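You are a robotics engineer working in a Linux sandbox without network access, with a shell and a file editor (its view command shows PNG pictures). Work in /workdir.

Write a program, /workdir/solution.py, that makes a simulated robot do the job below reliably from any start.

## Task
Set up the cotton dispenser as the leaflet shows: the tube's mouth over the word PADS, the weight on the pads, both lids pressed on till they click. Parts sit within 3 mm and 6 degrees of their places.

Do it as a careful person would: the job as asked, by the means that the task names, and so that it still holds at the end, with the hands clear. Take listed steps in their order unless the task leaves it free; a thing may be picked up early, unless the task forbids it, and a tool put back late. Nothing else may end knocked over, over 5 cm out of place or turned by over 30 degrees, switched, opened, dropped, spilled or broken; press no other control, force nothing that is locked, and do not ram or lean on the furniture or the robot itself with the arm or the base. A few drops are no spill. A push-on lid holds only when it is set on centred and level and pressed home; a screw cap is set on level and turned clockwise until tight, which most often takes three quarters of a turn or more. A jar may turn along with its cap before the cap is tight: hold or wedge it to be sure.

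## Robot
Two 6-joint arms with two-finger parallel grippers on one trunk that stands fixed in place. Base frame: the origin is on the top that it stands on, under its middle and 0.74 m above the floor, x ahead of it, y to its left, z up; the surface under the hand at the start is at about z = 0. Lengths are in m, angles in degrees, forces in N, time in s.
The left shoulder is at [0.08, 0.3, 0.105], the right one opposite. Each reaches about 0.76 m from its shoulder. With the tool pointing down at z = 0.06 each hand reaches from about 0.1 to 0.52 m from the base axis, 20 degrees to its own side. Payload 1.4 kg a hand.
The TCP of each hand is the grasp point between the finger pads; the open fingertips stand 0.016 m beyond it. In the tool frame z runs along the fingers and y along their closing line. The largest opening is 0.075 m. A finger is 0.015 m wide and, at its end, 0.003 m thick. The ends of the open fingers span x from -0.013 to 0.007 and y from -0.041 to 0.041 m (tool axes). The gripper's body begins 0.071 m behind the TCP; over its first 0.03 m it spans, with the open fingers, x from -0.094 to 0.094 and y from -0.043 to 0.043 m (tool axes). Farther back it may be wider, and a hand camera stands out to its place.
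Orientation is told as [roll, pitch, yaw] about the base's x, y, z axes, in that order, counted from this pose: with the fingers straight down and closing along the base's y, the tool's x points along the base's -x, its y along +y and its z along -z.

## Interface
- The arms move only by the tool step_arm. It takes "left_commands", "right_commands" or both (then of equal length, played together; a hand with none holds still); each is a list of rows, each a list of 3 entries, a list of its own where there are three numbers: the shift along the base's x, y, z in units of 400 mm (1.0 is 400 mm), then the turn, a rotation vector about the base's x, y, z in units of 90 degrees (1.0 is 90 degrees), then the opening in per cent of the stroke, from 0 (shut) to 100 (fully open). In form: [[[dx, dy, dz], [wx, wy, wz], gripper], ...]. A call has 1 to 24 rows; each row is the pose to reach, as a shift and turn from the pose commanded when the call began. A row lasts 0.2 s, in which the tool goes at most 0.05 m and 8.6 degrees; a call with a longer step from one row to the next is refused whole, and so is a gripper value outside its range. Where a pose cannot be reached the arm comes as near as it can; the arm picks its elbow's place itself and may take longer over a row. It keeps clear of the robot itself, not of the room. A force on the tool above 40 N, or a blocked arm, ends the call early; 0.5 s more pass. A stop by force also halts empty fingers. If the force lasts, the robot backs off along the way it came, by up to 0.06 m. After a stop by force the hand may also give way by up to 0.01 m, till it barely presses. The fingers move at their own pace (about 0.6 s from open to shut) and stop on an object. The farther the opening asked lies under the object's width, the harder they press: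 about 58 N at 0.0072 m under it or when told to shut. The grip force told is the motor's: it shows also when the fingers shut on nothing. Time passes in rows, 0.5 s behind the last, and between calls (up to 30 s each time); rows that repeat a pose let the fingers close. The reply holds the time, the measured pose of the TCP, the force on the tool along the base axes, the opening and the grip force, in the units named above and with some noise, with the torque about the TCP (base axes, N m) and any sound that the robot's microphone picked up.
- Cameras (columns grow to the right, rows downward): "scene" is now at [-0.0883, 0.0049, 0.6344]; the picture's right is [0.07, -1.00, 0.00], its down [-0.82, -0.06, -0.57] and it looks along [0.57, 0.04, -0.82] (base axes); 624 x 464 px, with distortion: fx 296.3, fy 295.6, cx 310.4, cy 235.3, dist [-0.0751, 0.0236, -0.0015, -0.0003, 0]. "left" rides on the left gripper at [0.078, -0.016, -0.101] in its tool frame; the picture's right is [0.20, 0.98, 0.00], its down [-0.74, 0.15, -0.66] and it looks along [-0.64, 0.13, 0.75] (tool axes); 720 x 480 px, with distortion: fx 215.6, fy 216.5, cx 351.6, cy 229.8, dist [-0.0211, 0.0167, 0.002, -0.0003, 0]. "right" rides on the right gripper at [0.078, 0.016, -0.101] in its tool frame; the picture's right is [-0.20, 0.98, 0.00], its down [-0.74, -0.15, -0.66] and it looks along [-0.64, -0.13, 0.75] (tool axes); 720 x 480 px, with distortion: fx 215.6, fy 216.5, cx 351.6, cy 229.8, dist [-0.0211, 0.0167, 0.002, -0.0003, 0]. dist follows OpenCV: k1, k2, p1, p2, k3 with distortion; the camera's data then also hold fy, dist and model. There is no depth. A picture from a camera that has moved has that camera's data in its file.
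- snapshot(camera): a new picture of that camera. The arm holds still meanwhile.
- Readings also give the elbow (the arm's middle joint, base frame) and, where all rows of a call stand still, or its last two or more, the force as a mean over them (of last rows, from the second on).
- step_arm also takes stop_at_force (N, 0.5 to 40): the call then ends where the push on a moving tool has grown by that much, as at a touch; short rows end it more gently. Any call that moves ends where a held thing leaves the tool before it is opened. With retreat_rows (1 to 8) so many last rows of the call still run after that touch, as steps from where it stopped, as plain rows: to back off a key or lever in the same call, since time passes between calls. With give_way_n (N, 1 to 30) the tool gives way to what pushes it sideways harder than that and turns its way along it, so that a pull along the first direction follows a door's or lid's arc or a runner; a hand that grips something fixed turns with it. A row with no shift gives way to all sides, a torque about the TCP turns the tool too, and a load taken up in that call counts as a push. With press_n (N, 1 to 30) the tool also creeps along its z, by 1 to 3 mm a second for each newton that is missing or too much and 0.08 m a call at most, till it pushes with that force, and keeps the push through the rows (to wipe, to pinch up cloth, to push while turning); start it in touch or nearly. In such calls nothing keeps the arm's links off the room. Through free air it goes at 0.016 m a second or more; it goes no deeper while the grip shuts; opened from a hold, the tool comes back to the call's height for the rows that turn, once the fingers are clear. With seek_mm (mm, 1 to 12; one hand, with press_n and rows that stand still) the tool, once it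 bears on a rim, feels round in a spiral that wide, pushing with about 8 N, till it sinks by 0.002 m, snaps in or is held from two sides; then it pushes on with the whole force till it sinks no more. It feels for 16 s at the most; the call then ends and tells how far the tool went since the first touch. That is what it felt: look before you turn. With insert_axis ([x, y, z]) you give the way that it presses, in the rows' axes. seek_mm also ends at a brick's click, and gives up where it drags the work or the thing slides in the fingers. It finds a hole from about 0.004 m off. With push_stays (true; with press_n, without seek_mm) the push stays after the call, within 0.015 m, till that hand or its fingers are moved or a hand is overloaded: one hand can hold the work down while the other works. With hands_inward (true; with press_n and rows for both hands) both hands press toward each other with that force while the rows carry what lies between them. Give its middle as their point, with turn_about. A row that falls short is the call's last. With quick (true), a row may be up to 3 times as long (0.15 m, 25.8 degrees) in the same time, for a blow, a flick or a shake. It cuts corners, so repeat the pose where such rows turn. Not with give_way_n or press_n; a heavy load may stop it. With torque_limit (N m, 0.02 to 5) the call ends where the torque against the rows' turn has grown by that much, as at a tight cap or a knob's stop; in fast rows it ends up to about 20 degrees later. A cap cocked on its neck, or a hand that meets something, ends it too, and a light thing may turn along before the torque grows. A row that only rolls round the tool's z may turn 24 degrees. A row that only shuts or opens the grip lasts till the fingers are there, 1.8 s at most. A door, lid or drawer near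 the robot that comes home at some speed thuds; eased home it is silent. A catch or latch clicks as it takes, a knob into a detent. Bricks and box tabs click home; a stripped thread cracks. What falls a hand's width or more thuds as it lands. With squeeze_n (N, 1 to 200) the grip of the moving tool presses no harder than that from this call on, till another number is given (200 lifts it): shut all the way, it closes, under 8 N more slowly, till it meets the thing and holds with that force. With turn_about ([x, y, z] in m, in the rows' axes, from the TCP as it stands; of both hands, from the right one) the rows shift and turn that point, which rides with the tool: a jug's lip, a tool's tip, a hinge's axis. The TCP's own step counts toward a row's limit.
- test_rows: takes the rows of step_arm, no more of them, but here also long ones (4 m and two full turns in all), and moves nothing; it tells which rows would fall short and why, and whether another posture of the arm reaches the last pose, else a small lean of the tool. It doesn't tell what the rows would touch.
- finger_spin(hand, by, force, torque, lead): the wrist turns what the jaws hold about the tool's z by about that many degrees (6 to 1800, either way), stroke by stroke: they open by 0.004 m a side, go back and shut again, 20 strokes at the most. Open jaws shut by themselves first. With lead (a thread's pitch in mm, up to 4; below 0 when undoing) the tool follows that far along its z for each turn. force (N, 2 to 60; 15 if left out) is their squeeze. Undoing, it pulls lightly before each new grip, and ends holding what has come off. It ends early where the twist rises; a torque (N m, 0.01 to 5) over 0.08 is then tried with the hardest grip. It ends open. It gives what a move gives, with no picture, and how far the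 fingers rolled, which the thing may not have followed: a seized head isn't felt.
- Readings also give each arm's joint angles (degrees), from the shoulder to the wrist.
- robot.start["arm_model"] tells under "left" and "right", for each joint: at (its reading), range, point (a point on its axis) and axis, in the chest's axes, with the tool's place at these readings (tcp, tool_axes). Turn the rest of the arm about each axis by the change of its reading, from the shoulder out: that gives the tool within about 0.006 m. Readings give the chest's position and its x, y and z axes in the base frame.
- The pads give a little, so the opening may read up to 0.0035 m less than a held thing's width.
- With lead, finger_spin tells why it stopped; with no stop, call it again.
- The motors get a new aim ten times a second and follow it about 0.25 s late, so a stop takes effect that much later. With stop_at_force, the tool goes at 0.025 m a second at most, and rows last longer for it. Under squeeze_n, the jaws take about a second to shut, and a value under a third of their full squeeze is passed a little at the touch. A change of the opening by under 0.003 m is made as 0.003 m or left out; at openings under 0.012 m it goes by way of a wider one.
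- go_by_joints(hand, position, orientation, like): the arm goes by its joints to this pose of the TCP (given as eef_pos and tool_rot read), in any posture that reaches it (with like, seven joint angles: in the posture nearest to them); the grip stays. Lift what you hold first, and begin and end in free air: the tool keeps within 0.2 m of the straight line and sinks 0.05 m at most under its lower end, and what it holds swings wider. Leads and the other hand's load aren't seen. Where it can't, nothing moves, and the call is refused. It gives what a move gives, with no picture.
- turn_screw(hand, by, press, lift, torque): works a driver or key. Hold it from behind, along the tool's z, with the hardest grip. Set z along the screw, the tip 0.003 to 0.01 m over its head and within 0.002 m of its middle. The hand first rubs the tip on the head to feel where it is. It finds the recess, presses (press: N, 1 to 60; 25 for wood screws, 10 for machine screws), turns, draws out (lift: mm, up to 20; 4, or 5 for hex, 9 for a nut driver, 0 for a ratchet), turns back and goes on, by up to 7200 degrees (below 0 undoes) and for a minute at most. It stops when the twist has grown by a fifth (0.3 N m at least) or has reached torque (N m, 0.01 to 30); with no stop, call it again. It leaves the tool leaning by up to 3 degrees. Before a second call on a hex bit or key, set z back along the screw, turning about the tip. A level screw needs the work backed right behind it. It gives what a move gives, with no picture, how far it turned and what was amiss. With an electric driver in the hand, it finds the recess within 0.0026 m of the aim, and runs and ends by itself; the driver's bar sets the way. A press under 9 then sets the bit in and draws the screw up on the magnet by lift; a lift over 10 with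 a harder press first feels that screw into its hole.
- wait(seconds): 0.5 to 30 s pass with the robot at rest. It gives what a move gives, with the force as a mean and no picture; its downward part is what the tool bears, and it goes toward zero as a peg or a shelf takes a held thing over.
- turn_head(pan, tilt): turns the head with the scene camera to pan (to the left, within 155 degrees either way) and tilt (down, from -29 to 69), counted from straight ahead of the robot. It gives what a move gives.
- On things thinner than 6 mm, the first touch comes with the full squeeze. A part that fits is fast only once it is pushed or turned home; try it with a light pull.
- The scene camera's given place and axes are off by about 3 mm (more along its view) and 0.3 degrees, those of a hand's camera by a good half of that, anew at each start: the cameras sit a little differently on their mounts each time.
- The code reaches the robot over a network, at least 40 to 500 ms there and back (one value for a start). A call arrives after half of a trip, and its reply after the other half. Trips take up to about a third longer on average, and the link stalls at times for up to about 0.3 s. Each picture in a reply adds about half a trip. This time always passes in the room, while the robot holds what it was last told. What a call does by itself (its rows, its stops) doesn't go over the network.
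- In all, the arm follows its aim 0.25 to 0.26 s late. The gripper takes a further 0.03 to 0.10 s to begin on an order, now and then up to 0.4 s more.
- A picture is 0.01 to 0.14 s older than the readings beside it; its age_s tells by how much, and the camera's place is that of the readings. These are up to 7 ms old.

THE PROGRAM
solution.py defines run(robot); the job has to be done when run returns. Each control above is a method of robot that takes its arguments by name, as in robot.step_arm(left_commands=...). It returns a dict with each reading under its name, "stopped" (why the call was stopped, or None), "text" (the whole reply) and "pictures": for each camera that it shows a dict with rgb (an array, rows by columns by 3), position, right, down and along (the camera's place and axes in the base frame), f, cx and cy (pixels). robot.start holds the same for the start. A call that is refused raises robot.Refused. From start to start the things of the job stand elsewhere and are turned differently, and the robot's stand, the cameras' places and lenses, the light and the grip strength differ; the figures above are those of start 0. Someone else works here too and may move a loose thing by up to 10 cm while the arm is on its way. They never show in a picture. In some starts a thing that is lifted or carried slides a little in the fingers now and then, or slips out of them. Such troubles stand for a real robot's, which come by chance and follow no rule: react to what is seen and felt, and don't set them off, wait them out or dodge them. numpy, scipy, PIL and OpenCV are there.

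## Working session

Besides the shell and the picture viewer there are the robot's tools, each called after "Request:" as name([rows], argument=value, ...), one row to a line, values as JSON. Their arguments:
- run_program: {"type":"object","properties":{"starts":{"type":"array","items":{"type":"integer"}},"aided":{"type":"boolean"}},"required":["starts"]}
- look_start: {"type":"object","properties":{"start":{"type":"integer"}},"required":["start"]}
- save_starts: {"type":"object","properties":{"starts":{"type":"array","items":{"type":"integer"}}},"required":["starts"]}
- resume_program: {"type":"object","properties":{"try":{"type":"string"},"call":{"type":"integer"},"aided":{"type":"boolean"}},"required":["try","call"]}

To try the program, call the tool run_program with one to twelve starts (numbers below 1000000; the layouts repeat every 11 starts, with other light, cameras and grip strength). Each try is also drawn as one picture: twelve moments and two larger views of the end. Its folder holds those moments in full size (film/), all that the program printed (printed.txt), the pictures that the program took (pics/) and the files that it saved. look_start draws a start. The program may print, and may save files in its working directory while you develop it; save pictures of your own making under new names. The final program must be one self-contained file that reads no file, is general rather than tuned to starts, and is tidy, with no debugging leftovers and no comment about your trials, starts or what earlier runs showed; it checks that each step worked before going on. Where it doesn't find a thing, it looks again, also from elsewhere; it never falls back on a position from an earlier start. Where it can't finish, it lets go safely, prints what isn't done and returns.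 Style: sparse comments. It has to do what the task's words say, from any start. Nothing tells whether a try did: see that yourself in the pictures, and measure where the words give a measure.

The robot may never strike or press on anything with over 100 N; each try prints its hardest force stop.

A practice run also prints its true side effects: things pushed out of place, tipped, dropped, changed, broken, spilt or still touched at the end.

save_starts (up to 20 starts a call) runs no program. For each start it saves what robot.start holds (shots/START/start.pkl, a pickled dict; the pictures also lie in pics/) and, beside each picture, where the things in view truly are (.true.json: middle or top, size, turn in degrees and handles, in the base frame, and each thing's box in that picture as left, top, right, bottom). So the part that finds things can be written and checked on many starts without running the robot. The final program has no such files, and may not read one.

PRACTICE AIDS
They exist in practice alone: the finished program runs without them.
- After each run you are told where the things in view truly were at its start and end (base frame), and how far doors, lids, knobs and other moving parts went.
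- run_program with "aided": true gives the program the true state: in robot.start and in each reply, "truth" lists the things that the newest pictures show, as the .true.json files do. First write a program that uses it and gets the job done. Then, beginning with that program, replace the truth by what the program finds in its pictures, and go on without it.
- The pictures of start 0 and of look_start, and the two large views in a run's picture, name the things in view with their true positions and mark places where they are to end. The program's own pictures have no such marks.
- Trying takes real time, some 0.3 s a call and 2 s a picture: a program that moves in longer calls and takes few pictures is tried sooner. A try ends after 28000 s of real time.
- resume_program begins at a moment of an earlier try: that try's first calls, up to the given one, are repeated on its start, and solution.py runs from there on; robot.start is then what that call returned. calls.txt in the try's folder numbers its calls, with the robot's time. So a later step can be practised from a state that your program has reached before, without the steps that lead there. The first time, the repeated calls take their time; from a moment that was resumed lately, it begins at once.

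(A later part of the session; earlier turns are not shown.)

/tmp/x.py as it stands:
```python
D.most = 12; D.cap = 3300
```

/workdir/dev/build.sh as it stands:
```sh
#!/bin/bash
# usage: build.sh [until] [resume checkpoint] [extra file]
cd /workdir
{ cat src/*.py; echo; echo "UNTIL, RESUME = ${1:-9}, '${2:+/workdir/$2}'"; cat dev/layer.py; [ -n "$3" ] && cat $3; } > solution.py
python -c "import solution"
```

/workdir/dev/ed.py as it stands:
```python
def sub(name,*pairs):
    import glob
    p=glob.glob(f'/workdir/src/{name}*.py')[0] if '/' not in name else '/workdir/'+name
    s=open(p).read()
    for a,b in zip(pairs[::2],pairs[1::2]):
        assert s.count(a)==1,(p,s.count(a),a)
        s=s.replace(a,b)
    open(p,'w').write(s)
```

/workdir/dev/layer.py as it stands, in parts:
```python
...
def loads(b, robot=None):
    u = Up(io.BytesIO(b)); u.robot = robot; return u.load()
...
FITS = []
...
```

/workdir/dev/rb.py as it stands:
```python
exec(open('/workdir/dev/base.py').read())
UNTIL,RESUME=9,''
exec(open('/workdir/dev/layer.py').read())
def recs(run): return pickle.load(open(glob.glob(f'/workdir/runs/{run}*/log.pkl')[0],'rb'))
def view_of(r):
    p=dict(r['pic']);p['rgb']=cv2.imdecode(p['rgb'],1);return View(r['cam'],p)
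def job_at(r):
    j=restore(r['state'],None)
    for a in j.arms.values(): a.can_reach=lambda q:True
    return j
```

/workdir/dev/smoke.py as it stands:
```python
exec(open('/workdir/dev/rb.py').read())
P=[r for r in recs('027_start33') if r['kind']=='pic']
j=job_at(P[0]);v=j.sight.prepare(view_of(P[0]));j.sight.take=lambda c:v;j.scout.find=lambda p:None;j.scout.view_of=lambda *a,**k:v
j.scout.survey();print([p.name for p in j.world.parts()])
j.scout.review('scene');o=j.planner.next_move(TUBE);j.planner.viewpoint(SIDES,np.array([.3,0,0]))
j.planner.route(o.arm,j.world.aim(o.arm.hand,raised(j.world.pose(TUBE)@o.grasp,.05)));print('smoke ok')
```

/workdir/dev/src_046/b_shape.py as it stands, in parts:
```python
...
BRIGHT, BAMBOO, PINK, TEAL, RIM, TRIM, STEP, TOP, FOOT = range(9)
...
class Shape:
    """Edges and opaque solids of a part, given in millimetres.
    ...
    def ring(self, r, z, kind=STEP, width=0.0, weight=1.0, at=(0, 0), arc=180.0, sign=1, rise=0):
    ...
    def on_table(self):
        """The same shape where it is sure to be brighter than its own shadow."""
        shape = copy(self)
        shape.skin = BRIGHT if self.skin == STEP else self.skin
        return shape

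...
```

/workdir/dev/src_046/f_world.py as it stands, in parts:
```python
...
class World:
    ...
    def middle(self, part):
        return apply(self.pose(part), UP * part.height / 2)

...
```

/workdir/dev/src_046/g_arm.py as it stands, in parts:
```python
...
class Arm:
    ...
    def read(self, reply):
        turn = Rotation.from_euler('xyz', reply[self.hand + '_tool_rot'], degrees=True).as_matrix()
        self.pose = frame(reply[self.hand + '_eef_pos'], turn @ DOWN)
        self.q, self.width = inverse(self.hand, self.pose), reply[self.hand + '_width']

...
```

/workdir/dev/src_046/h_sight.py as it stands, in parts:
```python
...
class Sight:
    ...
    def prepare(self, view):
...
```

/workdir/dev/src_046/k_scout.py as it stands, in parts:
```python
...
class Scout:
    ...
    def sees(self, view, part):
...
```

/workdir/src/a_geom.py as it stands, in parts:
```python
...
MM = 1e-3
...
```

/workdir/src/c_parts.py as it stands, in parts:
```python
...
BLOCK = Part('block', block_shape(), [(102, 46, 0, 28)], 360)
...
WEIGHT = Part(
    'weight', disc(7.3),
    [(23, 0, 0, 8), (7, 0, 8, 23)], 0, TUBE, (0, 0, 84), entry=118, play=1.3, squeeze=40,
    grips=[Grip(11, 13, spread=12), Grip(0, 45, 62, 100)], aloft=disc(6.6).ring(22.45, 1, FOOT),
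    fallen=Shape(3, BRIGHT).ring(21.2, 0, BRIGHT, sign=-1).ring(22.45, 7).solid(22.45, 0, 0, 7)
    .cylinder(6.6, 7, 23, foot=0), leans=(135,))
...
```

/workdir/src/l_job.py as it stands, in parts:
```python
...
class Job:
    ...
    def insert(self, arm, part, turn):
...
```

```bash
cd /workdir && python - <<'E'
import sys,re; sys.path.insert(0,'dev')
from ed import sub
sub('c_', "fallen=Shape(3, BRIGHT).ring(21.2,", "fallen=Shape(3).ring(21.2,",
"            return self.fallen\n", "            return self.fallen.on_table() if on_table and self.flat else self.fallen\n",
"        self.screen = shape if", "        self.flat = self.height < 0.04\n        self.screen = shape if")
sub('h_', """    low, poses = part.height < 0.04, []
    props = [(15 if low else 70, 0)]""", """    poses = []
    props = [(15 if part.flat else 70, 0)]""", "24 if low else 12", "24 if part.flat else 12")
E
cat > dev/y8.py <<'E'
exec(open('/workdir/dev/rb.py').read())
for r in recs('049_start105'):
    if r['kind']=='pic' and r['n'] in (234,238,240,254,256,270,272,281):
        j=job_at(r);v=j.sight.prepare(view_of(r));j.scout.sees(v,BLOCK);FITS.clear();a=j.scout.sees(v,WEIGHT)
        print(r['n'],a,[round(f.quality,2) for f in FITS if f],((j.world.middle(WEIGHT)-loads(r['truth'])[WEIGHT]['centre'])/MM).round(1))
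E
python dev/y8.py; dev/build.sh && python dev/smoke.py && (cat dev/x2.py; echo "D.most = 16; D.cap = 2700; X.only = (TUBE, PADS, JAR, BUDS, TONER); X.share = 0.8") > /tmp/x.py && dev/build.sh 9 "" /tmp/x.py
```

```text
234 True [0.52, 0.52] [2.8 2.3 1.4]
238 True [0.5, 0.51] [3.2 2.3 0.8]
240 True [0.46, 0.44] [3.5 2.2 0.4]
254 True [0.47, 0.48] [3.2 2.4 0.9]
256 True [0.42, 0.46] [0.5 3.7 2. ]
270 True [0.51, 0.5] [3.3 2.4 0.8]
272 True [0.41, 0.46] [1.  3.2 1.8]
281 True [0.44, 0.46] [1.5 1.4 2.9]
['leaflet', 'leaflet', 'block', 'toner', 'bud sheaf', 'round lid', 'square lid', 'pad stack', 'tube', 'weight']
smoke ok
```

```bash
cd /workdir; ls; ls dev; cat dev/build.sh; cat dev/clean.sh; cat /tmp/x.py; wc -l src/*
```

```text
dev
pics
runs
shots
solution.py
src
start0
tab.py
v
a1.py
a2.py
a3.py
a4.py
a5.py
a6.py
a7.py
audit.py
b1.py
b2.py
b3.py
b4.py
b5.py
ba.pkl
base.py
baseline_031.py
baseline_037.py
baseline_043.py
build.sh
c1.py
cal.py
candidate_046.py
clean.sh
crops.py
e1.py
e2.py
e3.py
e4.py
e5.py
e6.py
e7.py
ed.py
f1.py
f2.py
f3.py
f4.py
f5.py
f6.py
f7.py
f8.py
fd.py
fd_021.pkl
g1.py
g2.py
g3.py
g4.py
geo.py
h1.py
h2.py
h3.py
h4.py
h5.py
h6.py
j1.py
j1_jar.pkl
j2.py
j3.py
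k1.pkl
k1.py
k2.py
l.sh
layer.py
lib0.py
lib1.py
mont.py
o.py
o2.py
o3.py
o4.py
o5.py
o6.py
ov.sh
p1.py
p2.py
p3.py
p4.py
par.py
ps.py
q1.py
q2.py
q3.py
q4.py
qs.py
r84.py
r84b.py
r86.py
rb.py
s1.py
s2.py
s3.py
s4.py
smoke.py
src_030
src_031
src_033
src_034
src_036
src_037
src_043
src_046
t1.py
two.sh
u1.py
u2.py
u3.py
u4.py
u5.py
ub.py
v1.py
v2.py
w1.py
w2.py
w3.py
w4.py
w5.py
x1.py
x2.py
x3.py
x4.py
x5.py
xr.py
y1.py
y2.py
y3.py
y4.py
y5.py
y6.py
y7.py
y8.py
#!/bin/bash
# usage: build.sh [until] [resume checkpoint] [extra file]
cd /workdir
{ cat src/*.py; echo; echo "UNTIL, RESUME = ${1:-9}, '${2:+/workdir/$2}'"; cat dev/layer.py; [ -n "$3" ] && cat $3; } > solution.py
python -c "import solution"
#!/bin/bash
cd /workdir
cat src/*.py | sed -e :a -e '/^\n*$/{$d;N;ba' -e '}' > solution.py
python -c "import solution" && wc solution.py && awk 'length>125' solution.py; md5sum solution.py

# ---- practice drops (dev only)
class X: rng = None; todo = None; armed = None; collect = False; share = 1.0; only = None
def x_init(job):
    if X.rng is None:
        X.rng = np.random.default_rng(int(np.asarray(job.robot.start['pictures']['scene']['rgb']).sum()) % 100003 if 'scene' in job.robot.start.get('pictures', {}) else 1)
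        X.todo = [p for p in STEPS if X.rng.random() < (0.5 if p in (TUBE, JAR) and X.collect else X.share) and (not X.only or p in X.only)]
        L('drops planned', [p.name for p in X.todo])
@hook(Hands, 'travel')
def _(go, s, arm, T):
    x_init(D.job); part = arm.load()
    if part not in X.todo: return go()
    X.todo.remove(part); s.park(but=arm)
    path = s.planner.route(arm, s.world.aim(arm.hand, T))
    k = max(1, int(len(path) * X.rng.uniform(0.3, 0.97)))
    orig = arm.rows
    def rows(poses):
        r = orig(poses)
        for row in r[arm.hand + '_commands'][-7:]: row[2] = min(100., 100 * (arm.hold.width + 0.008) / STROKE)
        return r
    if k > 12: arm.follow(path[:k - 12], 0.025)
    arm.rows = rows
    try: arm.follow(path[max(k - 12, 0):k], 0.025)
    except Trouble as t: L('drop trouble', t)
    del arm.rows
    L('!! DROPPED', part.name, 'from', (s.world.pose(part)[:3, 3] / MM).round())
    for _ in range(2): arm.play([arm.command] * 2)
    raise Trouble('practice drop')
D.most = 16; D.cap = 2700; X.only = (TUBE, PADS, JAR, BUDS, TONER); X.share = 0.8
  115 src/a_geom.py
  119 src/b_shape.py
  146 src/c_parts.py
  233 src/d_view.py
  115 src/e_kin.py
  121 src/f_world.py
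  136 src/g_arm.py
  224 src/h_sight.py
  265 src/i_plan.py
   72 src/j_hands.py
  165 src/k_scout.py
  252 src/l_job.py
 1963 total
```

Request:
run_program(starts=[153,160,161,162,163,164,165], aided=true)

```text
start 153: the program ran to its end; ended at 2027 s after 812 calls; force stops 0; side effects: none; picture: runs/050_start153/film.png
truly, at the start (base frame, m): dispenser block middle [0.282, 0.125, 0.014], turned -93.0 degrees; pad tube middle [0.407, 0.309, 0.059], turned -85.0 degrees; cotton pad stack middle [0.415, 0.411, 0.033], turned -81.0 degrees; steel weight middle [0.205, 0.303, 0.012], turned -117.0 degrees; square bud jar middle [0.344, -0.14, 0.044], turned -95.0 degrees; cotton bud sheaf middle [0.145, -0.234, 0.037], turned -104.0 degrees; toner bottle middle [0.359, -0.217, 0.053], turned -65.0 degrees; round bamboo lid middle [0.217, 0.417, 0.014], turned -52.0 degrees; square bamboo lid middle [0.199, -0.135, 0.014], turned -54.0 degrees; wipe drawer middle [0.395, -0.322, 0.015], turned -89.0 degrees; wipe drawer middle [0.24, -0.32, 0.015], turned -92.0 degrees; wipe drawer middle [0.235, -0.41, 0.015], turned -88.0 degrees; green unit frame middle [0.338, -0.505, 0.059], turned -90.0 degrees; dispenser leaflet middle [0.525, 0.03, 0.133], turned -97.0 degrees; drawer unit leaflet middle [0.549, -0.595, 0.133], turned -90.0 degrees
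truly, at the end (base frame, m): dispenser block middle [0.282, 0.125, 0.014], turned -93.0 degrees; pad tube middle [0.286, 0.187, 0.073], turned -94.0 degrees; cotton pad stack middle [0.286, 0.186, 0.065], turned 65.0 degrees; steel weight middle [0.287, 0.187, 0.109], turned 173.0 degrees; square bud jar middle [0.281, 0.119, 0.058], turned -3.0 degrees; cotton bud sheaf middle [0.282, 0.119, 0.056], turned -49.0 degrees; toner bottle middle [0.278, 0.059, 0.067], turned -94.0 degrees; round bamboo lid middle [0.286, 0.187, 0.139], turned -165.0 degrees; square bamboo lid middle [0.281, 0.119, 0.109], turned -3.0 degrees
Setback: practice drop.
Setback: practice drop.
Setback: the pad stack is nowhere to be seen.
Setback: the round lid is not where it was.
Setback: practice drop.
Setback: practice drop.
Setback: the right arm was stopped (stopped in row 1 (right hand): the held thing left the tool; the commanded pose is now the measured one).
Setback: the right arm was stopped (stopped in row 6 (right hand): the held thing left the tool; the commanded pose is now the measured one).
Setback: the right arm was stopped (stopped in row 5 (right hand): the held thing left the tool; the commanded pose is now the measured one).

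start 160: the program ran to its end; ended at 1189 s after 528 calls; force stops 0; side effects: none; picture: runs/050_start160/film.png
truly, at the start (base frame, m): dispenser block middle [0.386, 0.102, 0.014], turned -98.0 degrees; pad tube middle [0.376, 0.277, 0.059], turned -47.0 degrees; cotton pad stack middle [0.339, 0.415, 0.033], turned -74.0 degrees; steel weight middle [0.177, 0.238, 0.012], turned -91.0 degrees; square bud jar middle [0.385, -0.144, 0.044], turned -80.0 degrees; cotton bud sheaf middle [0.416, -0.295, 0.037], turned -59.0 degrees; toner bottle middle [0.505, -0.193, 0.053], turned -54.0 degrees; round bamboo lid middle [0.232, 0.362, 0.014], turned -112.0 degrees; square bamboo lid middle [0.28, -0.154, 0.014], turned -54.0 degrees; wipe drawer middle [0.445, -0.372, 0.015], turned -89.0 degrees; wipe drawer middle [0.29, -0.37, 0.015], turned -92.0 degrees; wipe drawer middle [0.285, -0.46, 0.015], turned -88.0 degrees; green unit frame middle [0.388, -0.555, 0.059], turned -90.0 degrees; dispenser leaflet middle [0.581, 0.127, 0.133], turned -91.0 degrees; drawer unit leaflet middle [0.599, -0.645, 0.133], turned -90.0 degrees
truly, at the end (base frame, m): dispenser block middle [0.386, 0.102, 0.014], turned -98.0 degrees; pad tube middle [0.394, 0.163, 0.073], turned -98.0 degrees; cotton pad stack middle [0.395, 0.162, 0.065], turned 98.0 degrees; steel weight middle [0.394, 0.162, 0.109], turned -121.0 degrees; square bud jar middle [0.386, 0.096, 0.058], turned 82.0 degrees; cotton bud sheaf middle [0.384, 0.094, 0.056], turned 3.0 degrees; toner bottle middle [0.376, 0.036, 0.067], turned -99.0 degrees; round bamboo lid middle [0.394, 0.163, 0.139], turned -171.0 degrees; square bamboo lid middle [0.386, 0.096, 0.109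], turned -8.0 degrees
Setback: practice drop.
Setback: the left arm was stopped (stopped in row 5 (left hand): the held thing left the tool; the commanded pose is now the measured one).
Setback: practice drop.
Setback: practice drop.
Setback: the right arm was stopped (stopped in row 6 (right hand): the held thing left the tool; the commanded pose is now the measured one).

start 161: the program ran to its end; ended at 1546 s after 674 calls; force stops 0; side effects: none; picture: runs/050_start161/film.png
truly, at the start (base frame, m): dispenser block middle [0.26, 0.273, 0.014], turned -98.0 degrees; pad tube middle [0.423, 0.445, 0.059], turned -75.0 degrees; cotton pad stack middle [0.443, 0.526, 0.033], turned -89.0 degrees; steel weight middle [0.136, 0.383, 0.012], turned -62.0 degrees; square bud jar middle [0.377, 0.034, 0.044], turned -82.0 degrees; cotton bud sheaf middle [0.157, -0.078, 0.037], turned -119.0 degrees; toner bottle middle [0.365, -0.134, 0.053], turned -108.0 degrees; round bamboo lid middle [0.231, 0.459, 0.014], turned -114.0 degrees; square bamboo lid middle [0.12, 0.003, 0.014], turned -80.0 degrees; wipe drawer middle [0.395, -0.222, 0.015], turned -89.0 degrees; green unit frame middle [0.338, -0.405, 0.059], turned -90.0 degrees; wipe drawer middle [0.235, -0.31, 0.015], turned -88.0 degrees; wipe drawer middle [0.24, -0.22, 0.015], turned -92.0 degrees; drawer unit leaflet middle [0.549, -0.495, 0.133], turned -90.0 degrees
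truly, at the end (base frame, m): dispenser block middle [0.26, 0.273, 0.014], turned -98.0 degrees; pad tube middle [0.269, 0.334, 0.073], turned -98.0 degrees; cotton pad stack middle [0.269, 0.336, 0.065], turned -132.0 degrees; steel weight middle [0.269, 0.333, 0.109], turned -138.0 degrees; square bud jar middle [0.26, 0.268, 0.058], turned 173.0 degrees; cotton bud sheaf middle [0.259, 0.267, 0.056], turned 178.0 degrees; toner bottle middle [0.251, 0.207, 0.067], turned -98.0 degrees; round bamboo lid middle [0.269, 0.334, 0.139], turned -110.0 degrees; square bamboo lid middle [0.26, 0.268, 0.109], turned -8.0 degrees
Setback: practice drop.
Setback: the pad stack is not where it was.
Setback: practice drop.
Setback: practice drop.
Setback: practice drop.

start 162: the program ran to its end; ended at 801 s after 352 calls; force stops 0; side effects: none; picture: runs/050_start162/film.png
truly, at the start (base frame, m): dispenser block middle [0.297, 0.122, 0.014], turned -59.0 degrees; pad tube middle [0.36, 0.294, 0.059], turned -78.0 degrees; cotton pad stack middle [0.325, 0.404, 0.033], turned -63.0 degrees; steel weight middle [0.256, 0.283, 0.012], turned -93.0 degrees; square bud jar middle [0.472, -0.101, 0.044], turned -97.0 degrees; cotton bud sheaf middle [0.314, -0.282, 0.037], turned -113.0 degrees; toner bottle middle [0.454, -0.233, 0.053], turned -85.0 degrees; round bamboo lid middle [0.166, 0.307, 0.014], turned -82.0 degrees; square bamboo lid middle [0.333, -0.173, 0.014], turned -52.0 degrees; wipe drawer middle [0.445, -0.372, 0.015], turned -89.0 degrees; wipe drawer middle [0.29, -0.37, 0.015], turned -92.0 degrees; dispenser leaflet middle [0.556, 0.182, 0.133], turned -89.0 degrees; wipe drawer middle [0.285, -0.46, 0.015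], turned -88.0 degrees; green unit frame middle [0.388, -0.555, 0.059], turned -90.0 degrees; drawer unit leaflet middle [0.599, -0.645, 0.133], turned -90.0 degrees
truly, at the end (base frame, m): dispenser block middle [0.297, 0.122, 0.014], turned -59.0 degrees; pad tube middle [0.265, 0.176, 0.073], turned -58.0 degrees; cotton pad stack middle [0.309, 0.238, 0.033], turned -88.0 degrees; steel weight middle [0.266, 0.175, 0.044], turned -124.0 degrees; square bud jar middle [0.472, -0.101, 0.044], turned -97.0 degrees; cotton bud sheaf middle [0.314, -0.282, 0.037], turned -113.0 degrees; toner bottle middle [0.454, -0.233, 0.053], turned -85.0 degrees; round bamboo lid middle [0.166, 0.307, 0.014], turned -82.0 degrees; square bamboo lid middle [0.333, -0.173, 0.014], turned -52.0 degrees
Setback: practice drop.
Setback: the right arm was stopped (stopped in row 8 (right hand): the held thing left the tool; the commanded pose is now the measured one).
Setback: the tube is not where it was.
Setback: practice drop.
Setback: the fingers did not close on the weight.
Setback: the fingers did not close on the weight.
Setback: the fingers did not close on the weight.
Setback: the fingers did not close on the weight.
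Not done: weight, round lid, jar, bud sheaf, square lid, toner.

start 163: the program ran to its end; ended at 1881 s after 721 calls; force stops 0; side effects: none; picture: runs/050_start163/film.png
truly, at the start (base frame, m): dispenser block middle [0.39, 0.106, 0.014], turned -81.0 degrees; pad tube middle [0.459, 0.312, 0.059], turned -51.0 degrees; cotton pad stack middle [0.269, 0.415, 0.033], turned -114.0 degrees; steel weight middle [0.206, 0.197, 0.012], turned -128.0 degrees; square bud jar middle [0.424, -0.131, 0.044], turned -115.0 degrees; cotton bud sheaf middle [0.198, -0.226, 0.037], turned -75.0 degrees; toner bottle middle [0.448, -0.254, 0.053], turned -83.0 degrees; round bamboo lid middle [0.162, 0.31, 0.014], turned -76.0 degrees; square bamboo lid middle [0.255, -0.121, 0.014], turned -101.0 degrees; wipe drawer middle [0.445, -0.372, 0.015], turned -89.0 degrees; wipe drawer middle [0.29, -0.37, 0.015], turned -92.0 degrees; wipe drawer middle [0.285, -0.46, 0.015], turned -88.0 degrees; green unit frame middle [0.388, -0.555, 0.059], turned -90.0 degrees; dispenser leaflet middle [0.594, 0.025, 0.133], turned -88.0 degrees; drawer unit leaflet middle [0.599, -0.645, 0.133], turned -90.0 degrees
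truly, at the end (base frame, m): dispenser block middle [0.39, 0.106, 0.014], turned -81.0 degrees; pad tube middle [0.38, 0.167, 0.073], turned -82.0 degrees; cotton pad stack middle [0.382, 0.166, 0.065], turned -173.0 degrees; steel weight middle [0.38, 0.168, 0.109], turned -134.0 degrees; square bud jar middle [0.391, 0.1, 0.058], turned 98.0 degrees; cotton bud sheaf middle [0.391, 0.099, 0.056], turned 73.0 degrees; toner bottle middle [0.4, 0.04, 0.067], turned -81.0 degrees; round bamboo lid middle [0.38, 0.167, 0.139], turned -157.0 degrees; square bamboo lid middle [0.391, 0.1, 0.109], turned 8.0 degrees
Setback: practice drop.
Setback: practice drop.
Setback: the pad stack is not where it was.
Setback: practice drop.
Setback: practice drop.
Setback: practice drop.
Setback: the right arm was stopped (stopped in row 7 (right hand): the held thing left the tool; the commanded pose is now the measured one).

start 164: the program ran to its end; ended at 818 s after 310 calls; force stops 0; side effects: none; picture: runs/050_start164/film.png
truly, at the start (base frame, m): dispenser block middle [0.282, 0.125, 0.014], turned -93.0 degrees; pad tube middle [0.407, 0.309, 0.059], turned -85.0 degrees; cotton pad stack middle [0.415, 0.411, 0.033], turned -81.0 degrees; steel weight middle [0.205, 0.303, 0.012], turned -117.0 degrees; square bud jar middle [0.344, -0.14, 0.044], turned -95.0 degrees; cotton bud sheaf middle [0.145, -0.234, 0.037], turned -104.0 degrees; toner bottle middle [0.359, -0.217, 0.053], turned -65.0 degrees; round bamboo lid middle [0.217, 0.417, 0.014], turned -52.0 degrees; square bamboo lid middle [0.199, -0.135, 0.014], turned -54.0 degrees; wipe drawer middle [0.395, -0.322, 0.015], turned -89.0 degrees; wipe drawer middle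 [0.24, -0.32, 0.015], turned -92.0 degrees; wipe drawer middle [0.235, -0.41, 0.015], turned -88.0 degrees; green unit frame middle [0.338, -0.505, 0.059], turned -90.0 degrees; dispenser leaflet middle [0.525, 0.03, 0.133], turned -97.0 degrees; drawer unit leaflet middle [0.549, -0.595, 0.133], turned -90.0 degrees
truly, at the end (base frame, m): dispenser block middle [0.282, 0.125, 0.014], turned -93.0 degrees; pad tube middle [0.285, 0.188, 0.073], turned -93.0 degrees; cotton pad stack middle [0.285, 0.188, 0.065], turned -102.0 degrees; steel weight middle [0.285, 0.188, 0.109], turned 173.0 degrees; square bud jar middle [0.248, -0.101, 0.024], turned -67.0 degrees; cotton bud sheaf middle [0.145, -0.234, 0.037], turned -104.0 degrees; toner bottle middle [0.359, -0.217, 0.053], turned -65.0 degrees; round bamboo lid middle [0.285, 0.188, 0.139], turned -138.0 degrees; square bamboo lid middle [0.187, -0.141, 0.014], turned -70.0 degrees
Setback: practice drop.
Setback: practice drop.
Setback: the jar faces another way.
Setback: the jar faces another way.
Setback: the jar faces another way.
Setback: the jar faces another way.
Not done: jar, bud sheaf, square lid, toner.

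start 165: the program ran to its end; ended at 1204 s after 520 calls; force stops 0; side effects: none; picture: runs/050_start165/film.png
truly, at the start (base frame, m): dispenser block middle [0.355, 0.114, 0.014], turned -121.0 degrees; pad tube middle [0.324, 0.285, 0.059], turned -24.0 degrees; cotton pad stack middle [0.234, 0.347, 0.033], turned -112.0 degrees; steel weight middle [0.168, 0.183, 0.012], turned -74.0 degrees; square bud jar middle [0.499, -0.148, 0.044], turned -88.0 degrees; cotton bud sheaf middle [0.426, -0.297, 0.037], turned -82.0 degrees; toner bottle middle [0.511, -0.257, 0.053], turned -64.0 degrees; square bamboo lid middle [0.207, -0.197, 0.014], turned -89.0 degrees; wipe drawer middle [0.445, -0.372, 0.015], turned -89.0 degrees; wipe drawer middle [0.29, -0.37, 0.015], turned -92.0 degrees; wipe drawer middle [0.285, -0.46, 0.015], turned -88.0 degrees; dispenser leaflet middle [0.595, 0.116, 0.133], turned -93.0 degrees; green unit frame middle [0.388, -0.555, 0.059], turned -90.0 degrees; drawer unit leaflet middle [0.599, -0.645, 0.133], turned -90.0 degrees
truly, at the end (base frame, m): dispenser block middle [0.355, 0.114, 0.014], turned -121.0 degrees; pad tube middle [0.386, 0.167, 0.073], turned -118.0 degrees; cotton pad stack middle [0.386, 0.168, 0.065], turned -160.0 degrees; steel weight middle [0.386, 0.167, 0.109], turned -72.0 degrees; square bud jar middle [0.351, 0.108, 0.058], turned -31.0 degrees; cotton bud sheaf middle [0.352, 0.108, 0.056], turned -30.0 degrees; toner bottle middle [0.321, 0.058, 0.067], turned -124.0 degrees; round bamboo lid middle [0.386, 0.167, 0.139], turned 174.0 degrees; square bamboo lid middle [0.351, 0.108, 0.109], turned -31.0 degrees
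Setback: practice drop.
Setback: practice drop.
Setback: the right arm was stopped (stopped in row 10 (right hand): the held thing left the tool; the commanded pose is now the measured one).
```

```bash
cd /workdir; cat src/l_job.py src/k_scout.py src/j_hands.py
```

```text
# ---------------------------------------------------------------- the job

class Job:
    def __init__(self, robot):
        self.robot, self.world = robot, World()
        self.arms = {hand: Arm(robot, hand, self.world) for hand in SIDES}
        self.sight = Sight(robot, self.world, self.arms)
        self.planner = Planner(self.world, self.arms)
        self.hands = Hands(self.world, self.arms, self.planner)
        self.scout = Scout(robot, self.world, self.sight, self.planner, self.hands)
        self.heard = {}  # how many clicks there had been when a part was picked up

    def begin(self):
        for hand, arm in self.arms.items():
            self.sight.find_fingers(View(hand, self.robot.start['pictures'][hand]))
            lift = [self.planner.via(hand, arm.q, arm.pose[2, 3] + dz) for dz in (0.02, 0.04, 0.06, 0.08)]
            arm.follow(lift + [PARKED])
        self.persist(self.scout.survey)

    def pick(self, plan):
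        world, hands, arm, part = self.world, self.hands, plan.arm, plan.part

        def grasp(lift=0.0):
            T = world.pose(part) @ plan.grasp
            return frame(lift * unit(UP - T[2, 1] * T[:3, 1])) @ T

        arm.hold, self.heard[part] = plan.grip, self.clicks()
        arm.grip(plan.grip.gape)
        hands.travel(arm, grasp(hover(part)))
        seen = self.scout.look(arm, part)
        hands.slide(arm, grasp(6 * MM))
        if not self.scout.look(arm, part) and not seen:
            self.scout.doubt(part)
            raise Trouble(f'the {part.name} does not show between the fingers')
        hands.close_in(arm, grasp(), sigmas(0.9 if arm.hold.width < 0.03 else 1.4, 1, 3, 2.5))
        arm.grip(0, part.squeeze)
        if not arm.grips():
            self.scout.doubt(part)
            raise Trouble(f'the fingers did not close on the {part.name}')
        world.attach(part, arm.tool)
        world.loosen(part, world.jolt(part, sigmas(1, 0.3, 0.7, 2), arm.hold.tip))
        hands.rise(arm, hover(part))

    def set_down(self, arm, part, spot):
        world, hands = self.world, self.hands
        hands.travel(arm, raised(spot, 0.025) @ inv(world.value[part]))
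        self.scout.look(arm, part)
        hands.slide(arm, raised(spot, 4 * MM) @ inv(world.value[part]))
        hands.lower(arm, part, spot, MM)
        arm.grip(arm.hold.gape)
        if lean_of(spot) < 75 * DEG:
            world.attach(part, None)
            world.loosen(part, world.jolt(part, sigmas(1.5, 3, 3, 2)))
            world.assume(None, part, righted(world.pose(part)), RESTING)
        else:
            self.sight.suppose(part, spot)
        if part in self.scout.lost:
            self.scout.lost[part] = world.middle(part)
            self.scout.doubt(part)
        hands.rise(arm, hover(part))

    def enter(self, arm, part, turn, offset):
        """Aims the held part at its home's opening and lowers it in; False if it catches on the rim."""
        world, hands = self.world, self.hands

        def goal(height):
            return frame(offset) @ world.pose(part.home) @ upright(*part.seat[:2, 3], height, turn)

        def tool(height):
            return goal(height) @ inv(world.value[part])

        tolerance = sigmas(0.5 * part.play / MM, 1, 1.6, 0.9 if part.period == 90 * DEG else 1.8 if part.period else 8)
        hands.travel(arm, tool(part.entry + 0.015))
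        for k in range(5):
            if self.scout.look(arm, part) is False:
                raise Trouble(f'the {part.name} does not show in the fingers')
            if not 2 * MM < self.level(part) - part.entry < 8 * MM:
                hands.slide(arm, tool(part.entry + 5.5 * MM))
                hands.trim(arm, part, goal(part.entry), tolerance)
            elif hands.trim(arm, part, goal(part.entry), tolerance, 1.1 + 0.2 * k):
                break
        if hands.lower(arm, part, goal(part.entry - 4.5 * MM), 2 * MM) > 2.5 * MM:
            return False
        for height in sorted({max(sunk(part), part.entry - 0.015), sunk(part)}, reverse=True):
            if self.level(part) > height + 6 * MM:
                hands.slide(arm, tool(height), free=False)
            if hands.lower(arm, part, goal(height), 1.8 * MM) > 5 * MM:
                return False
        self.scout.look(arm, part)
        if self.level(part) > sunk(part) + 3.5 * MM:
            return False
        for k in range(4 if part is BUDS else 0):  # no wall guides the sheaf: it lands where it is let go
            if apply(world.relative(part.home, arm.tool)[0], TIP)[2] < part.entry + 2 * MM:
                hands.rise(arm, 6 * MM)
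            if hands.trim(arm, part, goal(self.level(part)), sigmas(0.6, 1, 1, 30), 1 + 0.2 * k):
                break
            self.scout.look(arm, part)
        return True

    def insert(self, arm, part, turn):
        for shift in (0, -2 * MM, 2 * MM, 0):  # a picture tells least about the distance
            toward_camera = unit((self.world.pose(arm.hand) - self.world.pose(part))[:3, 3] * [1, 1, 0])
            if self.enter(arm, part, turn, shift * toward_camera):
                break
            self.hands.rise(arm, 0.012 + max(part.entry - self.level(part), 0))
        else:
            raise Trouble(f'the {part.name} does not go into the {part.home.name}')
        arm.grip(part.grip.width + 8 * MM)
        self.settle(part)
        self.hands.rise(arm, max(part.height, part.entry - sunk(part)) - part.grip.tip + 0.02)
        self.scout.look(arm, part)

    def settle(self, part):
        """Takes it that a part let go in its home has dropped onto its seat."""
        self.world.attach(part, part.home)
        seat = part.seat @ upright(0, 0, 0, yaw_of(self.world.value[part]))
        self.world.put(part, seat, sigmas(0.6 * part.play / MM, 1.5, 0.5, 2), part.home)

    def level(self, part):
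        """Height of the part's foot in its home; infinite unless it is over the opening."""
        place = self.world.relative(part.home, part)[0][:3, 3]
        return place[2] if np.hypot(*(place - part.seat[:3, 3])[:2]) < 0.025 else np.inf

    def seated(self, part):
        if part not in self.world.value or self.world.parent[part] is not part.home:
            return False
        T = inv(part.seat) @ self.world.value[part]
        return T[2, 3] < 4 * MM and lean_of(T) < 5 * DEG and abs(wrap(yaw_of(T), part.period or DEG)) < 4.5 * DEG

    def clicks(self):
        return sum(arm.clicks for arm in self.arms.values())

    def fast(self, part):
        return part not in LIDS or self.clicks() > self.heard[part]

    def install(self, part):
        scout = self.scout
        for _ in range(5):
            if self.seated(part):
                return
            view = scout.review('scene')
            for other in scout.loose_parts():
                scout.confirm(other)
            scout.find(BLOCK)
            scout.find(part)
            scout.backdrops[1:] = [view]
            plan = self.planner.next_move(part) or self.planner.make_room(part, scout.loose_parts())
            if plan is None:
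                scout.dismiss(part)
                raise Trouble(f'no arm can bring the {part.name} to its place')
            self.pick(plan)
            if plan.spot is None:
                self.insert(plan.arm, part, plan.turn)
            else:
                self.set_down(plan.arm, plan.part, plan.spot @ upright(0, 0, 0, plan.turn))
        raise Trouble(f'the {part.name} does not sit right')

    def press(self, lid):
        """Bears down on the knob with the shut fingertips, ever harder, till the lid clicks."""
        world, hands = self.world, self.hands

        def knob():
            return apply(world.pose(lid), UP * lid.height)

        def lever(hand):
            _, joints, axes = skeleton(hand, world.aim(hand, poses))
            return (np.cross(axes, knob() - joints)[..., 3:, 2] ** 2).sum(-1) / 0.01 ** 2

        corner = np.where(TILTS > 0, -5.5, 5)[:, None, None] * MM * ATTITUDES[..., 0] + ATTITUDES @ TIP
        poses = frame(knob() - corner, ATTITUDES)
        arm, T = self.planner.best(SIDES, poses, 0, [lid, lid.home], (0, 0.02), lever)
        T = frame(-knob()) @ T
        arm.grip(0)
        hands.travel(arm, frame(knob() + UP * 0.02) @ T)
        if not self.scout.look(arm, lid) or not self.seated(lid):
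            raise Trouble(f'the {lid.name} does not lie level')
        hands.slide(arm, frame(knob() + UP * 7 * MM) @ T)
        hands.close_in(arm, frame(knob()) @ T, sigmas(1, 1, 3, 5))
        for push in (9, 14, 19, 24, 29):
            arm.bow(0.3 * DEG, push)
            if self.fast(lid):
                return hands.rise(arm, 0.025)
        raise Trouble(f'the {lid.name} did not click')

    def step(self, part):
        self.install(part)
        if not self.fast(part):
            self.press(part)

    def follow_drop(self, arm, part):
        """Looks whether a part that slipped out has landed in its home; if not, it must be searched for."""
        above = self.level(part) - part.entry
        self.scout.lost[part] = self.world.middle(part)
        self.settle(part)
        landed = above < -2 * MM
        try:
            self.hands.rise(arm, 0.04)
            arm.grip(STROKE)
            landed = (above < 0.04 and self.scout.look(arm, part)) or landed
        finally:
            if not landed:
                self.world.forget(part)

    def recover(self):
        """Frees the hands and takes them out of the way."""
        for arm in self.arms.values():
            arm.rest()
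            part = arm.load()
            if part and arm.grips():
                self.hands.rise(arm, 0.02 + max(part.entry - self.level(part), 0))
                self.set_down(arm, part, self.planner.rest_for(arm, part))
            elif part:
                self.follow_drop(arm, part)
            elif arm.pose[2, 3] < 0.22:
                if arm.opening == 0:
                    arm.grip(arm.width + 0.012)
                self.hands.rise(arm, 0.05)
        self.hands.park()

    def persist(self, action, *args, tries=12):
        """Recovers and tries again after each trouble, unless it is the same one over and over."""
        setbacks = []
        while len(setbacks) < tries and (len(setbacks) < 4 or len(set(setbacks[-4:])) > 1):
            try:
                self.planner.whim = 1.5 * max(len(setbacks) - 1, 0)
                if setbacks:
                    self.recover()
                return action(*args)
            except Trouble as trouble:
                print(f'Setback: {trouble}.')
                setbacks.append(str(trouble))
        raise Trouble(setbacks[-1])

    def work(self):
        self.begin()
        for part in STEPS:
            self.persist(self.step, part)

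    def undone(self):
        return [part.name for part in STEPS if not (self.seated(part) and self.fast(part))]


def run(robot):
    job = Job(robot)
    with suppress(Trouble):
        job.work()
    with suppress(Trouble):
        job.persist(job.recover, tries=3)
    if job.undone():
        print('Not done:', ', '.join(job.undone()) + '.')


# ---------------------------------------------------------------- keeping track of the parts

NUDGED = sigmas(4, 0.1, 0.05, 4)
SLIPPED = np.array([1.2 * MM, 0.2 * MM, 1.2 * MM, 0.4 * DEG, 3 * DEG, 0.4 * DEG])
SEARCH_ORDER = (BLOCK, TONER, BUDS, ROUND_LID, SQUARE_LID, PADS, TUBE, JAR, WEIGHT)


class Scout:
    """Finds the parts, and finds them again when they have moved."""

    def __init__(self, robot, world, sight, planner, hands):
        self.robot, self.world, self.sight, self.planner, self.hands = robot, world, sight, planner, hands
        self.shunned = {part: [] for part in SEARCH_ORDER}  # places where a find did not bear a closer look
        self.lost = {}  # where a part was when it dropped or vanished
        self.backdrops = []  # scene pictures from before that
        self.sure = set()  # seen again from close by
        self.plain = set()  # not too faint for the scene camera

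    def slack(self, part):
        """Covariance of what may have happened to the part unnoticed."""
        world = self.world
        if world.parent[part] is None:
            return world.jolt(part, NUDGED)
        if world.parent[part] is part.home:
            return world.jolt(part, sigmas(1.5, min(12, (part.entry - part.seat[2, 3]) / MM / 2), 3, 3))
        A = adjoint(inv(world.value[part]) @ frame(TIP / 2))
        return A * SLIPPED ** 2 @ A.T + world.jolt(part, sigmas(0, 0.3 * (part.height - part.grip.tip) / MM, 0, 2))

    def sees(self, view, part):
        seen = self.sight.observe(view, part, self.slack(part), part in self.sure)
        far = np.linalg.norm(self.world.middle(part) - self.world.pose(view.name)[:3, 3])
        telling = far < 0.34 or (view.name == 'scene' and part in self.plain)
        if seen and view.name == 'scene':
            self.plain.add(part)
        elif seen and far < (0.5 if part in (*LIDS, BUDS, TONER) else 0.36):
            self.sure.add(part)
        return seen if seen or telling else None

    def doubt(self, part):
        self.sure.discard(part)
        self.plain.discard(part)

    def dismiss(self, part):
        self.shunned[part] = self.shunned[part][-3:] + [self.world.pose(part)[:2, 3]]
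        self.world.forget(part)

    def search(self, view, part, around=None):
        """Looks for the part on the table, or only around a point; first on its home if it fell there."""
        self.doubt(part)
        poses, shunned = stances(part), self.shunned[part] * (view.name == 'scene')
        astray = part in (BUDS, TONER) and (part in self.lost or self.planner.whim)
        area = self.planner.table(0.1 if astray else 0.005)
        if around is not None:
            area = np.clip(around[:2] + [[-0.12], [0.12]], *area)
        if part in self.lost and part.home in self.world.value:
            rim = apply(self.world.pose(part.home), np.r_[part.seat[:2, 3], part.entry])
            if np.hypot(*(rim - self.lost[part])[:2]) < 0.06 and self.sight.search(
                    view, part, [raised(T, rim[2]) for T in poses], rim[:2] + [[-0.03], [0.03]], shunned):
                return True
            poses += fallen_stances(part, bool(around is not None or view.stale.any() or self.planner.whim))
        return self.sight.search(view, part, poses, area, shunned)

    def track(self, view, part):
        """Like sees, for a loose part; if it is gone, it is looked for round about."""
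        seen = self.sees(view, part)
        if seen is False:
            middle = self.world.middle(part)
            if part in self.sure:
                self.lost[part] = middle
            self.search(view, part, middle)
        return seen

    def loose_parts(self):
        return [part for part in SEARCH_ORDER if part in self.world.value and self.world.parent[part] is None]

    def review(self, camera):
        view = self.sight.take(camera)
        for part in self.loose_parts():
            self.track(view, part)
        return view

    def view_of(self, point, hands=SIDES, ignore=()):
        arm, T = self.planner.viewpoint(hands, np.r_[point[:2], max(point[2] - 0.06, 0)], ignore)
        arm.grip(STROKE)
        self.hands.travel(arm, T)
        return self.review(arm.hand)

    def look(self, arm, part):
        """Updates the block, the part and its home from the hand's camera; whether the part shows."""
        world, view = self.world, self.sight.take(arm.hand)
        if self.sees(view, BLOCK) is False and self.track(self.sight.take('scene'), BLOCK) is False:
            raise Trouble('the block has moved')
        if world.parent[part] is not None:
            if part.home is not BLOCK:
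                self.sight.observe(view, part.home)
            return self.sees(view, part)
        seen = self.track(view, part)
        if seen is False:
            raise Trouble(f'the {part.name} is not where it was')
        T = world.pose(part)
        if seen and (lean_of(T) < 45 * DEG or is_lying_jar(part, T)) and self.sight.face(view, part):
            raise Trouble(f'the {part.name} faces another way')
        return seen

    def confirm(self, part):
        """Takes a close look at a part in doubt, and forgets it unless it is there."""
        for _ in range(2):
            if part in self.loose_parts() and part not in self.sure:
                with suppress(Trouble):
                    view = self.view_of(self.world.middle(part), ignore=[part])
                    if part in self.sure:
                        self.sight.face(view, part, part in self.lost)
        if part in self.loose_parts() and part not in self.sure:
            self.dismiss(part)
        return part in self.world.value

    def views(self, part):
        """Pictures from ever more places, each of where the part is likeliest after those before."""
        group = STEPS[:4] if part in STEPS[:4] else STEPS[4:]
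        hints = [self.world.middle(other) for other in group if other in self.world.value] or [(0.35, 0, 0)]
        spots = self.planner.open_table(part, 0.13, 0.5, 0.03, 0.03)
        apart = np.linalg.norm(spots[:, None] - spots, axis=2)
        odds = np.exp(-np.linalg.norm((spots - self.lost.get(part, np.mean(hints, 0)))[:, :2], axis=1) / 0.2)
        self.hands.park()
        view = self.review('scene')
        for backdrop in self.backdrops * (part in self.lost):
            view.compare(backdrop, apply(inv(view.told), self.lost[part] * [1, 1, 0]))
        yield view
        odds *= (0.6 if part in (TUBE, JAR) else 0.25) ** self.sight.reveals(view, part, spots)
        for _ in range(10):
            k = np.argmax(odds * ((apart < 0.1) @ odds))
            odds[apart[k] < 0.05] *= 0.1
            with suppress(Trouble):
                view = self.view_of(spots[k])
                odds *= 0.05 ** self.sight.reveals(view, part, spots, 0.4)
                yield view
        self.hands.park()
        for pan, tilt in ((30, 58), (-30, 58), self.robot.start['head pan, tilt']):
            self.robot.turn_head(pan=pan, tilt=tilt)
            yield self.sight.take('scene')

    def find(self, part):
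        if self.confirm(part):
            return
        for view in self.views(part):
            if self.search(view, part) and self.confirm(part):
                return
        raise Trouble(f'the {part.name} is nowhere to be seen')

    def survey(self):
        """Maps the table, calibrates each arm on the block, and makes sure of every part."""
        sight, planner, view = self.sight, self.planner, self.sight.take('scene')
        self.backdrops = [view, view]
        planner.wall = sight.find_line(view, 1, (0.39, 0.9), -MIXES[BRIGHT], 10) or planner.wall
        planner.tape = sight.find_line(view, 1, (-0.6, 0), MIXES[BAMBOO], 6) or planner.tape
        for part in (*LEAFLETS, *SEARCH_ORDER):
            if part not in self.world.value:
                sight.search(view, part, stances(part), BACK_OF_TABLE if part in LEAFLETS else planner.table())
        self.find(BLOCK)
        for hand in SIDES:
            self.view_of(self.world.middle(BLOCK), [hand])
        for part in STEPS[::-1]:
            self.find(part)


# ---------------------------------------------------------------- moving the hands

class Hands:
    """Moves a tool, or the part in it, to poses of the filter's world. One arm is out at a time."""

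    SCATTER = np.array([0.09, 0, 0.3, 0.2, 0.08, 0.15]) * DEG

    def __init__(self, world, arms, planner):
        self.world, self.arms, self.planner = world, arms, planner

    def park(self, but=None):
        for arm in self.arms.values():
            if arm is not but and np.abs(arm.q - PARKED).max() > 5 * DEG:
                arm.follow(self.planner.route(arm, PARKED), 0.04)

    def travel(self, arm, T):
        self.park(but=arm)
        arm.follow(self.planner.route(arm, self.world.aim(arm.hand, T)), 0.025 if arm.load() else 0.035)

    def slide(self, arm, T, free=True):
        arm.follow(self.planner.line(arm, T), 0.012 if free else 0.006, free)

    def rise(self, arm, height):
        z = arm.pose[2, 3]
        arm.follow([self.planner.via(arm.hand, arm.q, z + height * t) for t in (0.25, 0.5, 0.75, 1)], 0.012)

    def miss(self, arm, key, goal):
        """How far the tool or the held part is from the goal, and how each joint would move it."""
        T = self.world.pose(key)
        J = jacobian(arm.hand, arm.q + self.world.offset(arm.hand), (inv(self.world.pose(arm.tool)) @ T)[:3, 3])
        return np.r_[(goal - T)[:3, 3], rotvec(goal[:3, :3] @ T[:3, :3].T)], J

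    def trim(self, arm, key, goal, tolerance, lenience=1.3):
        """Sets the other joints so that the shoulder alone leads to the goal. True if they were set."""
        for stroke in range(8):
            error, J = self.miss(arm, key, goal)
            weigh = (np.eye(6) - np.outer(J[:, 1] / J[2, 1], np.eye(6)[2])) / tolerance[:, None]
            error, J = weigh @ error, weigh @ J
            worst = max(np.hypot(*error[:2]), np.hypot(*error[3:5]), abs(error[5]))
            if worst < (0.8 + 0.1 * stroke if stroke else lenience):
                break
            options = []
            for joints in (list(c) for n in range(1, 6) for c in combinations((0, 2, 3, 4, 5), n)):
                turn, A = np.zeros(6), J[:, joints]
                turn[joints] = np.linalg.solve(A.T @ A + np.eye(len(joints)) / (3 * DEG) ** 2, A.T @ error)
                left = np.r_[error - J @ turn, turn / (3 * DEG)]
                options.append((left @ left + 0.3 * np.linalg.norm(A * self.SCATTER[joints]), turn))
            turn = min(options, key=lambda option: option[0])[1]
            arm.stroke(arm.q + turn, (turn != 0) * np.where(arm.heading, arm.heading, 1))
        return stroke == 0

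    def lower(self, arm, key, goal, slack):
        """Turns the shoulder till the goal's height is near or something bears; gives the rest."""
        for extra in (0.1 * DEG, 0.35 * DEG, 0.6 * DEG):
            error, J = self.miss(arm, key, goal)
            if -error[2] > slack:
                arm.bow(error[2] / J[2, 1] + extra)
        return -self.miss(arm, key, goal)[0][2]

    def close_in(self, arm, goal, tolerance):
        """Takes the tool the last millimetres; beside the robot's body the jaws narrow, and nearly there will do."""
        for narrower in (0, 10 * MM, 0):
            with suppress(Shortfall):
                arm.grip(max(arm.opening - narrower, 0))
                self.trim(arm, arm.tool, goal, tolerance)
                self.lower(arm, arm.tool, goal, 2 * MM)
                return
            if np.linalg.norm(self.miss(arm, arm.tool, goal)[0][:3]) < 3 * MM:
                return
        raise Trouble(f'the {arm.hand} arm does not get close enough')
```

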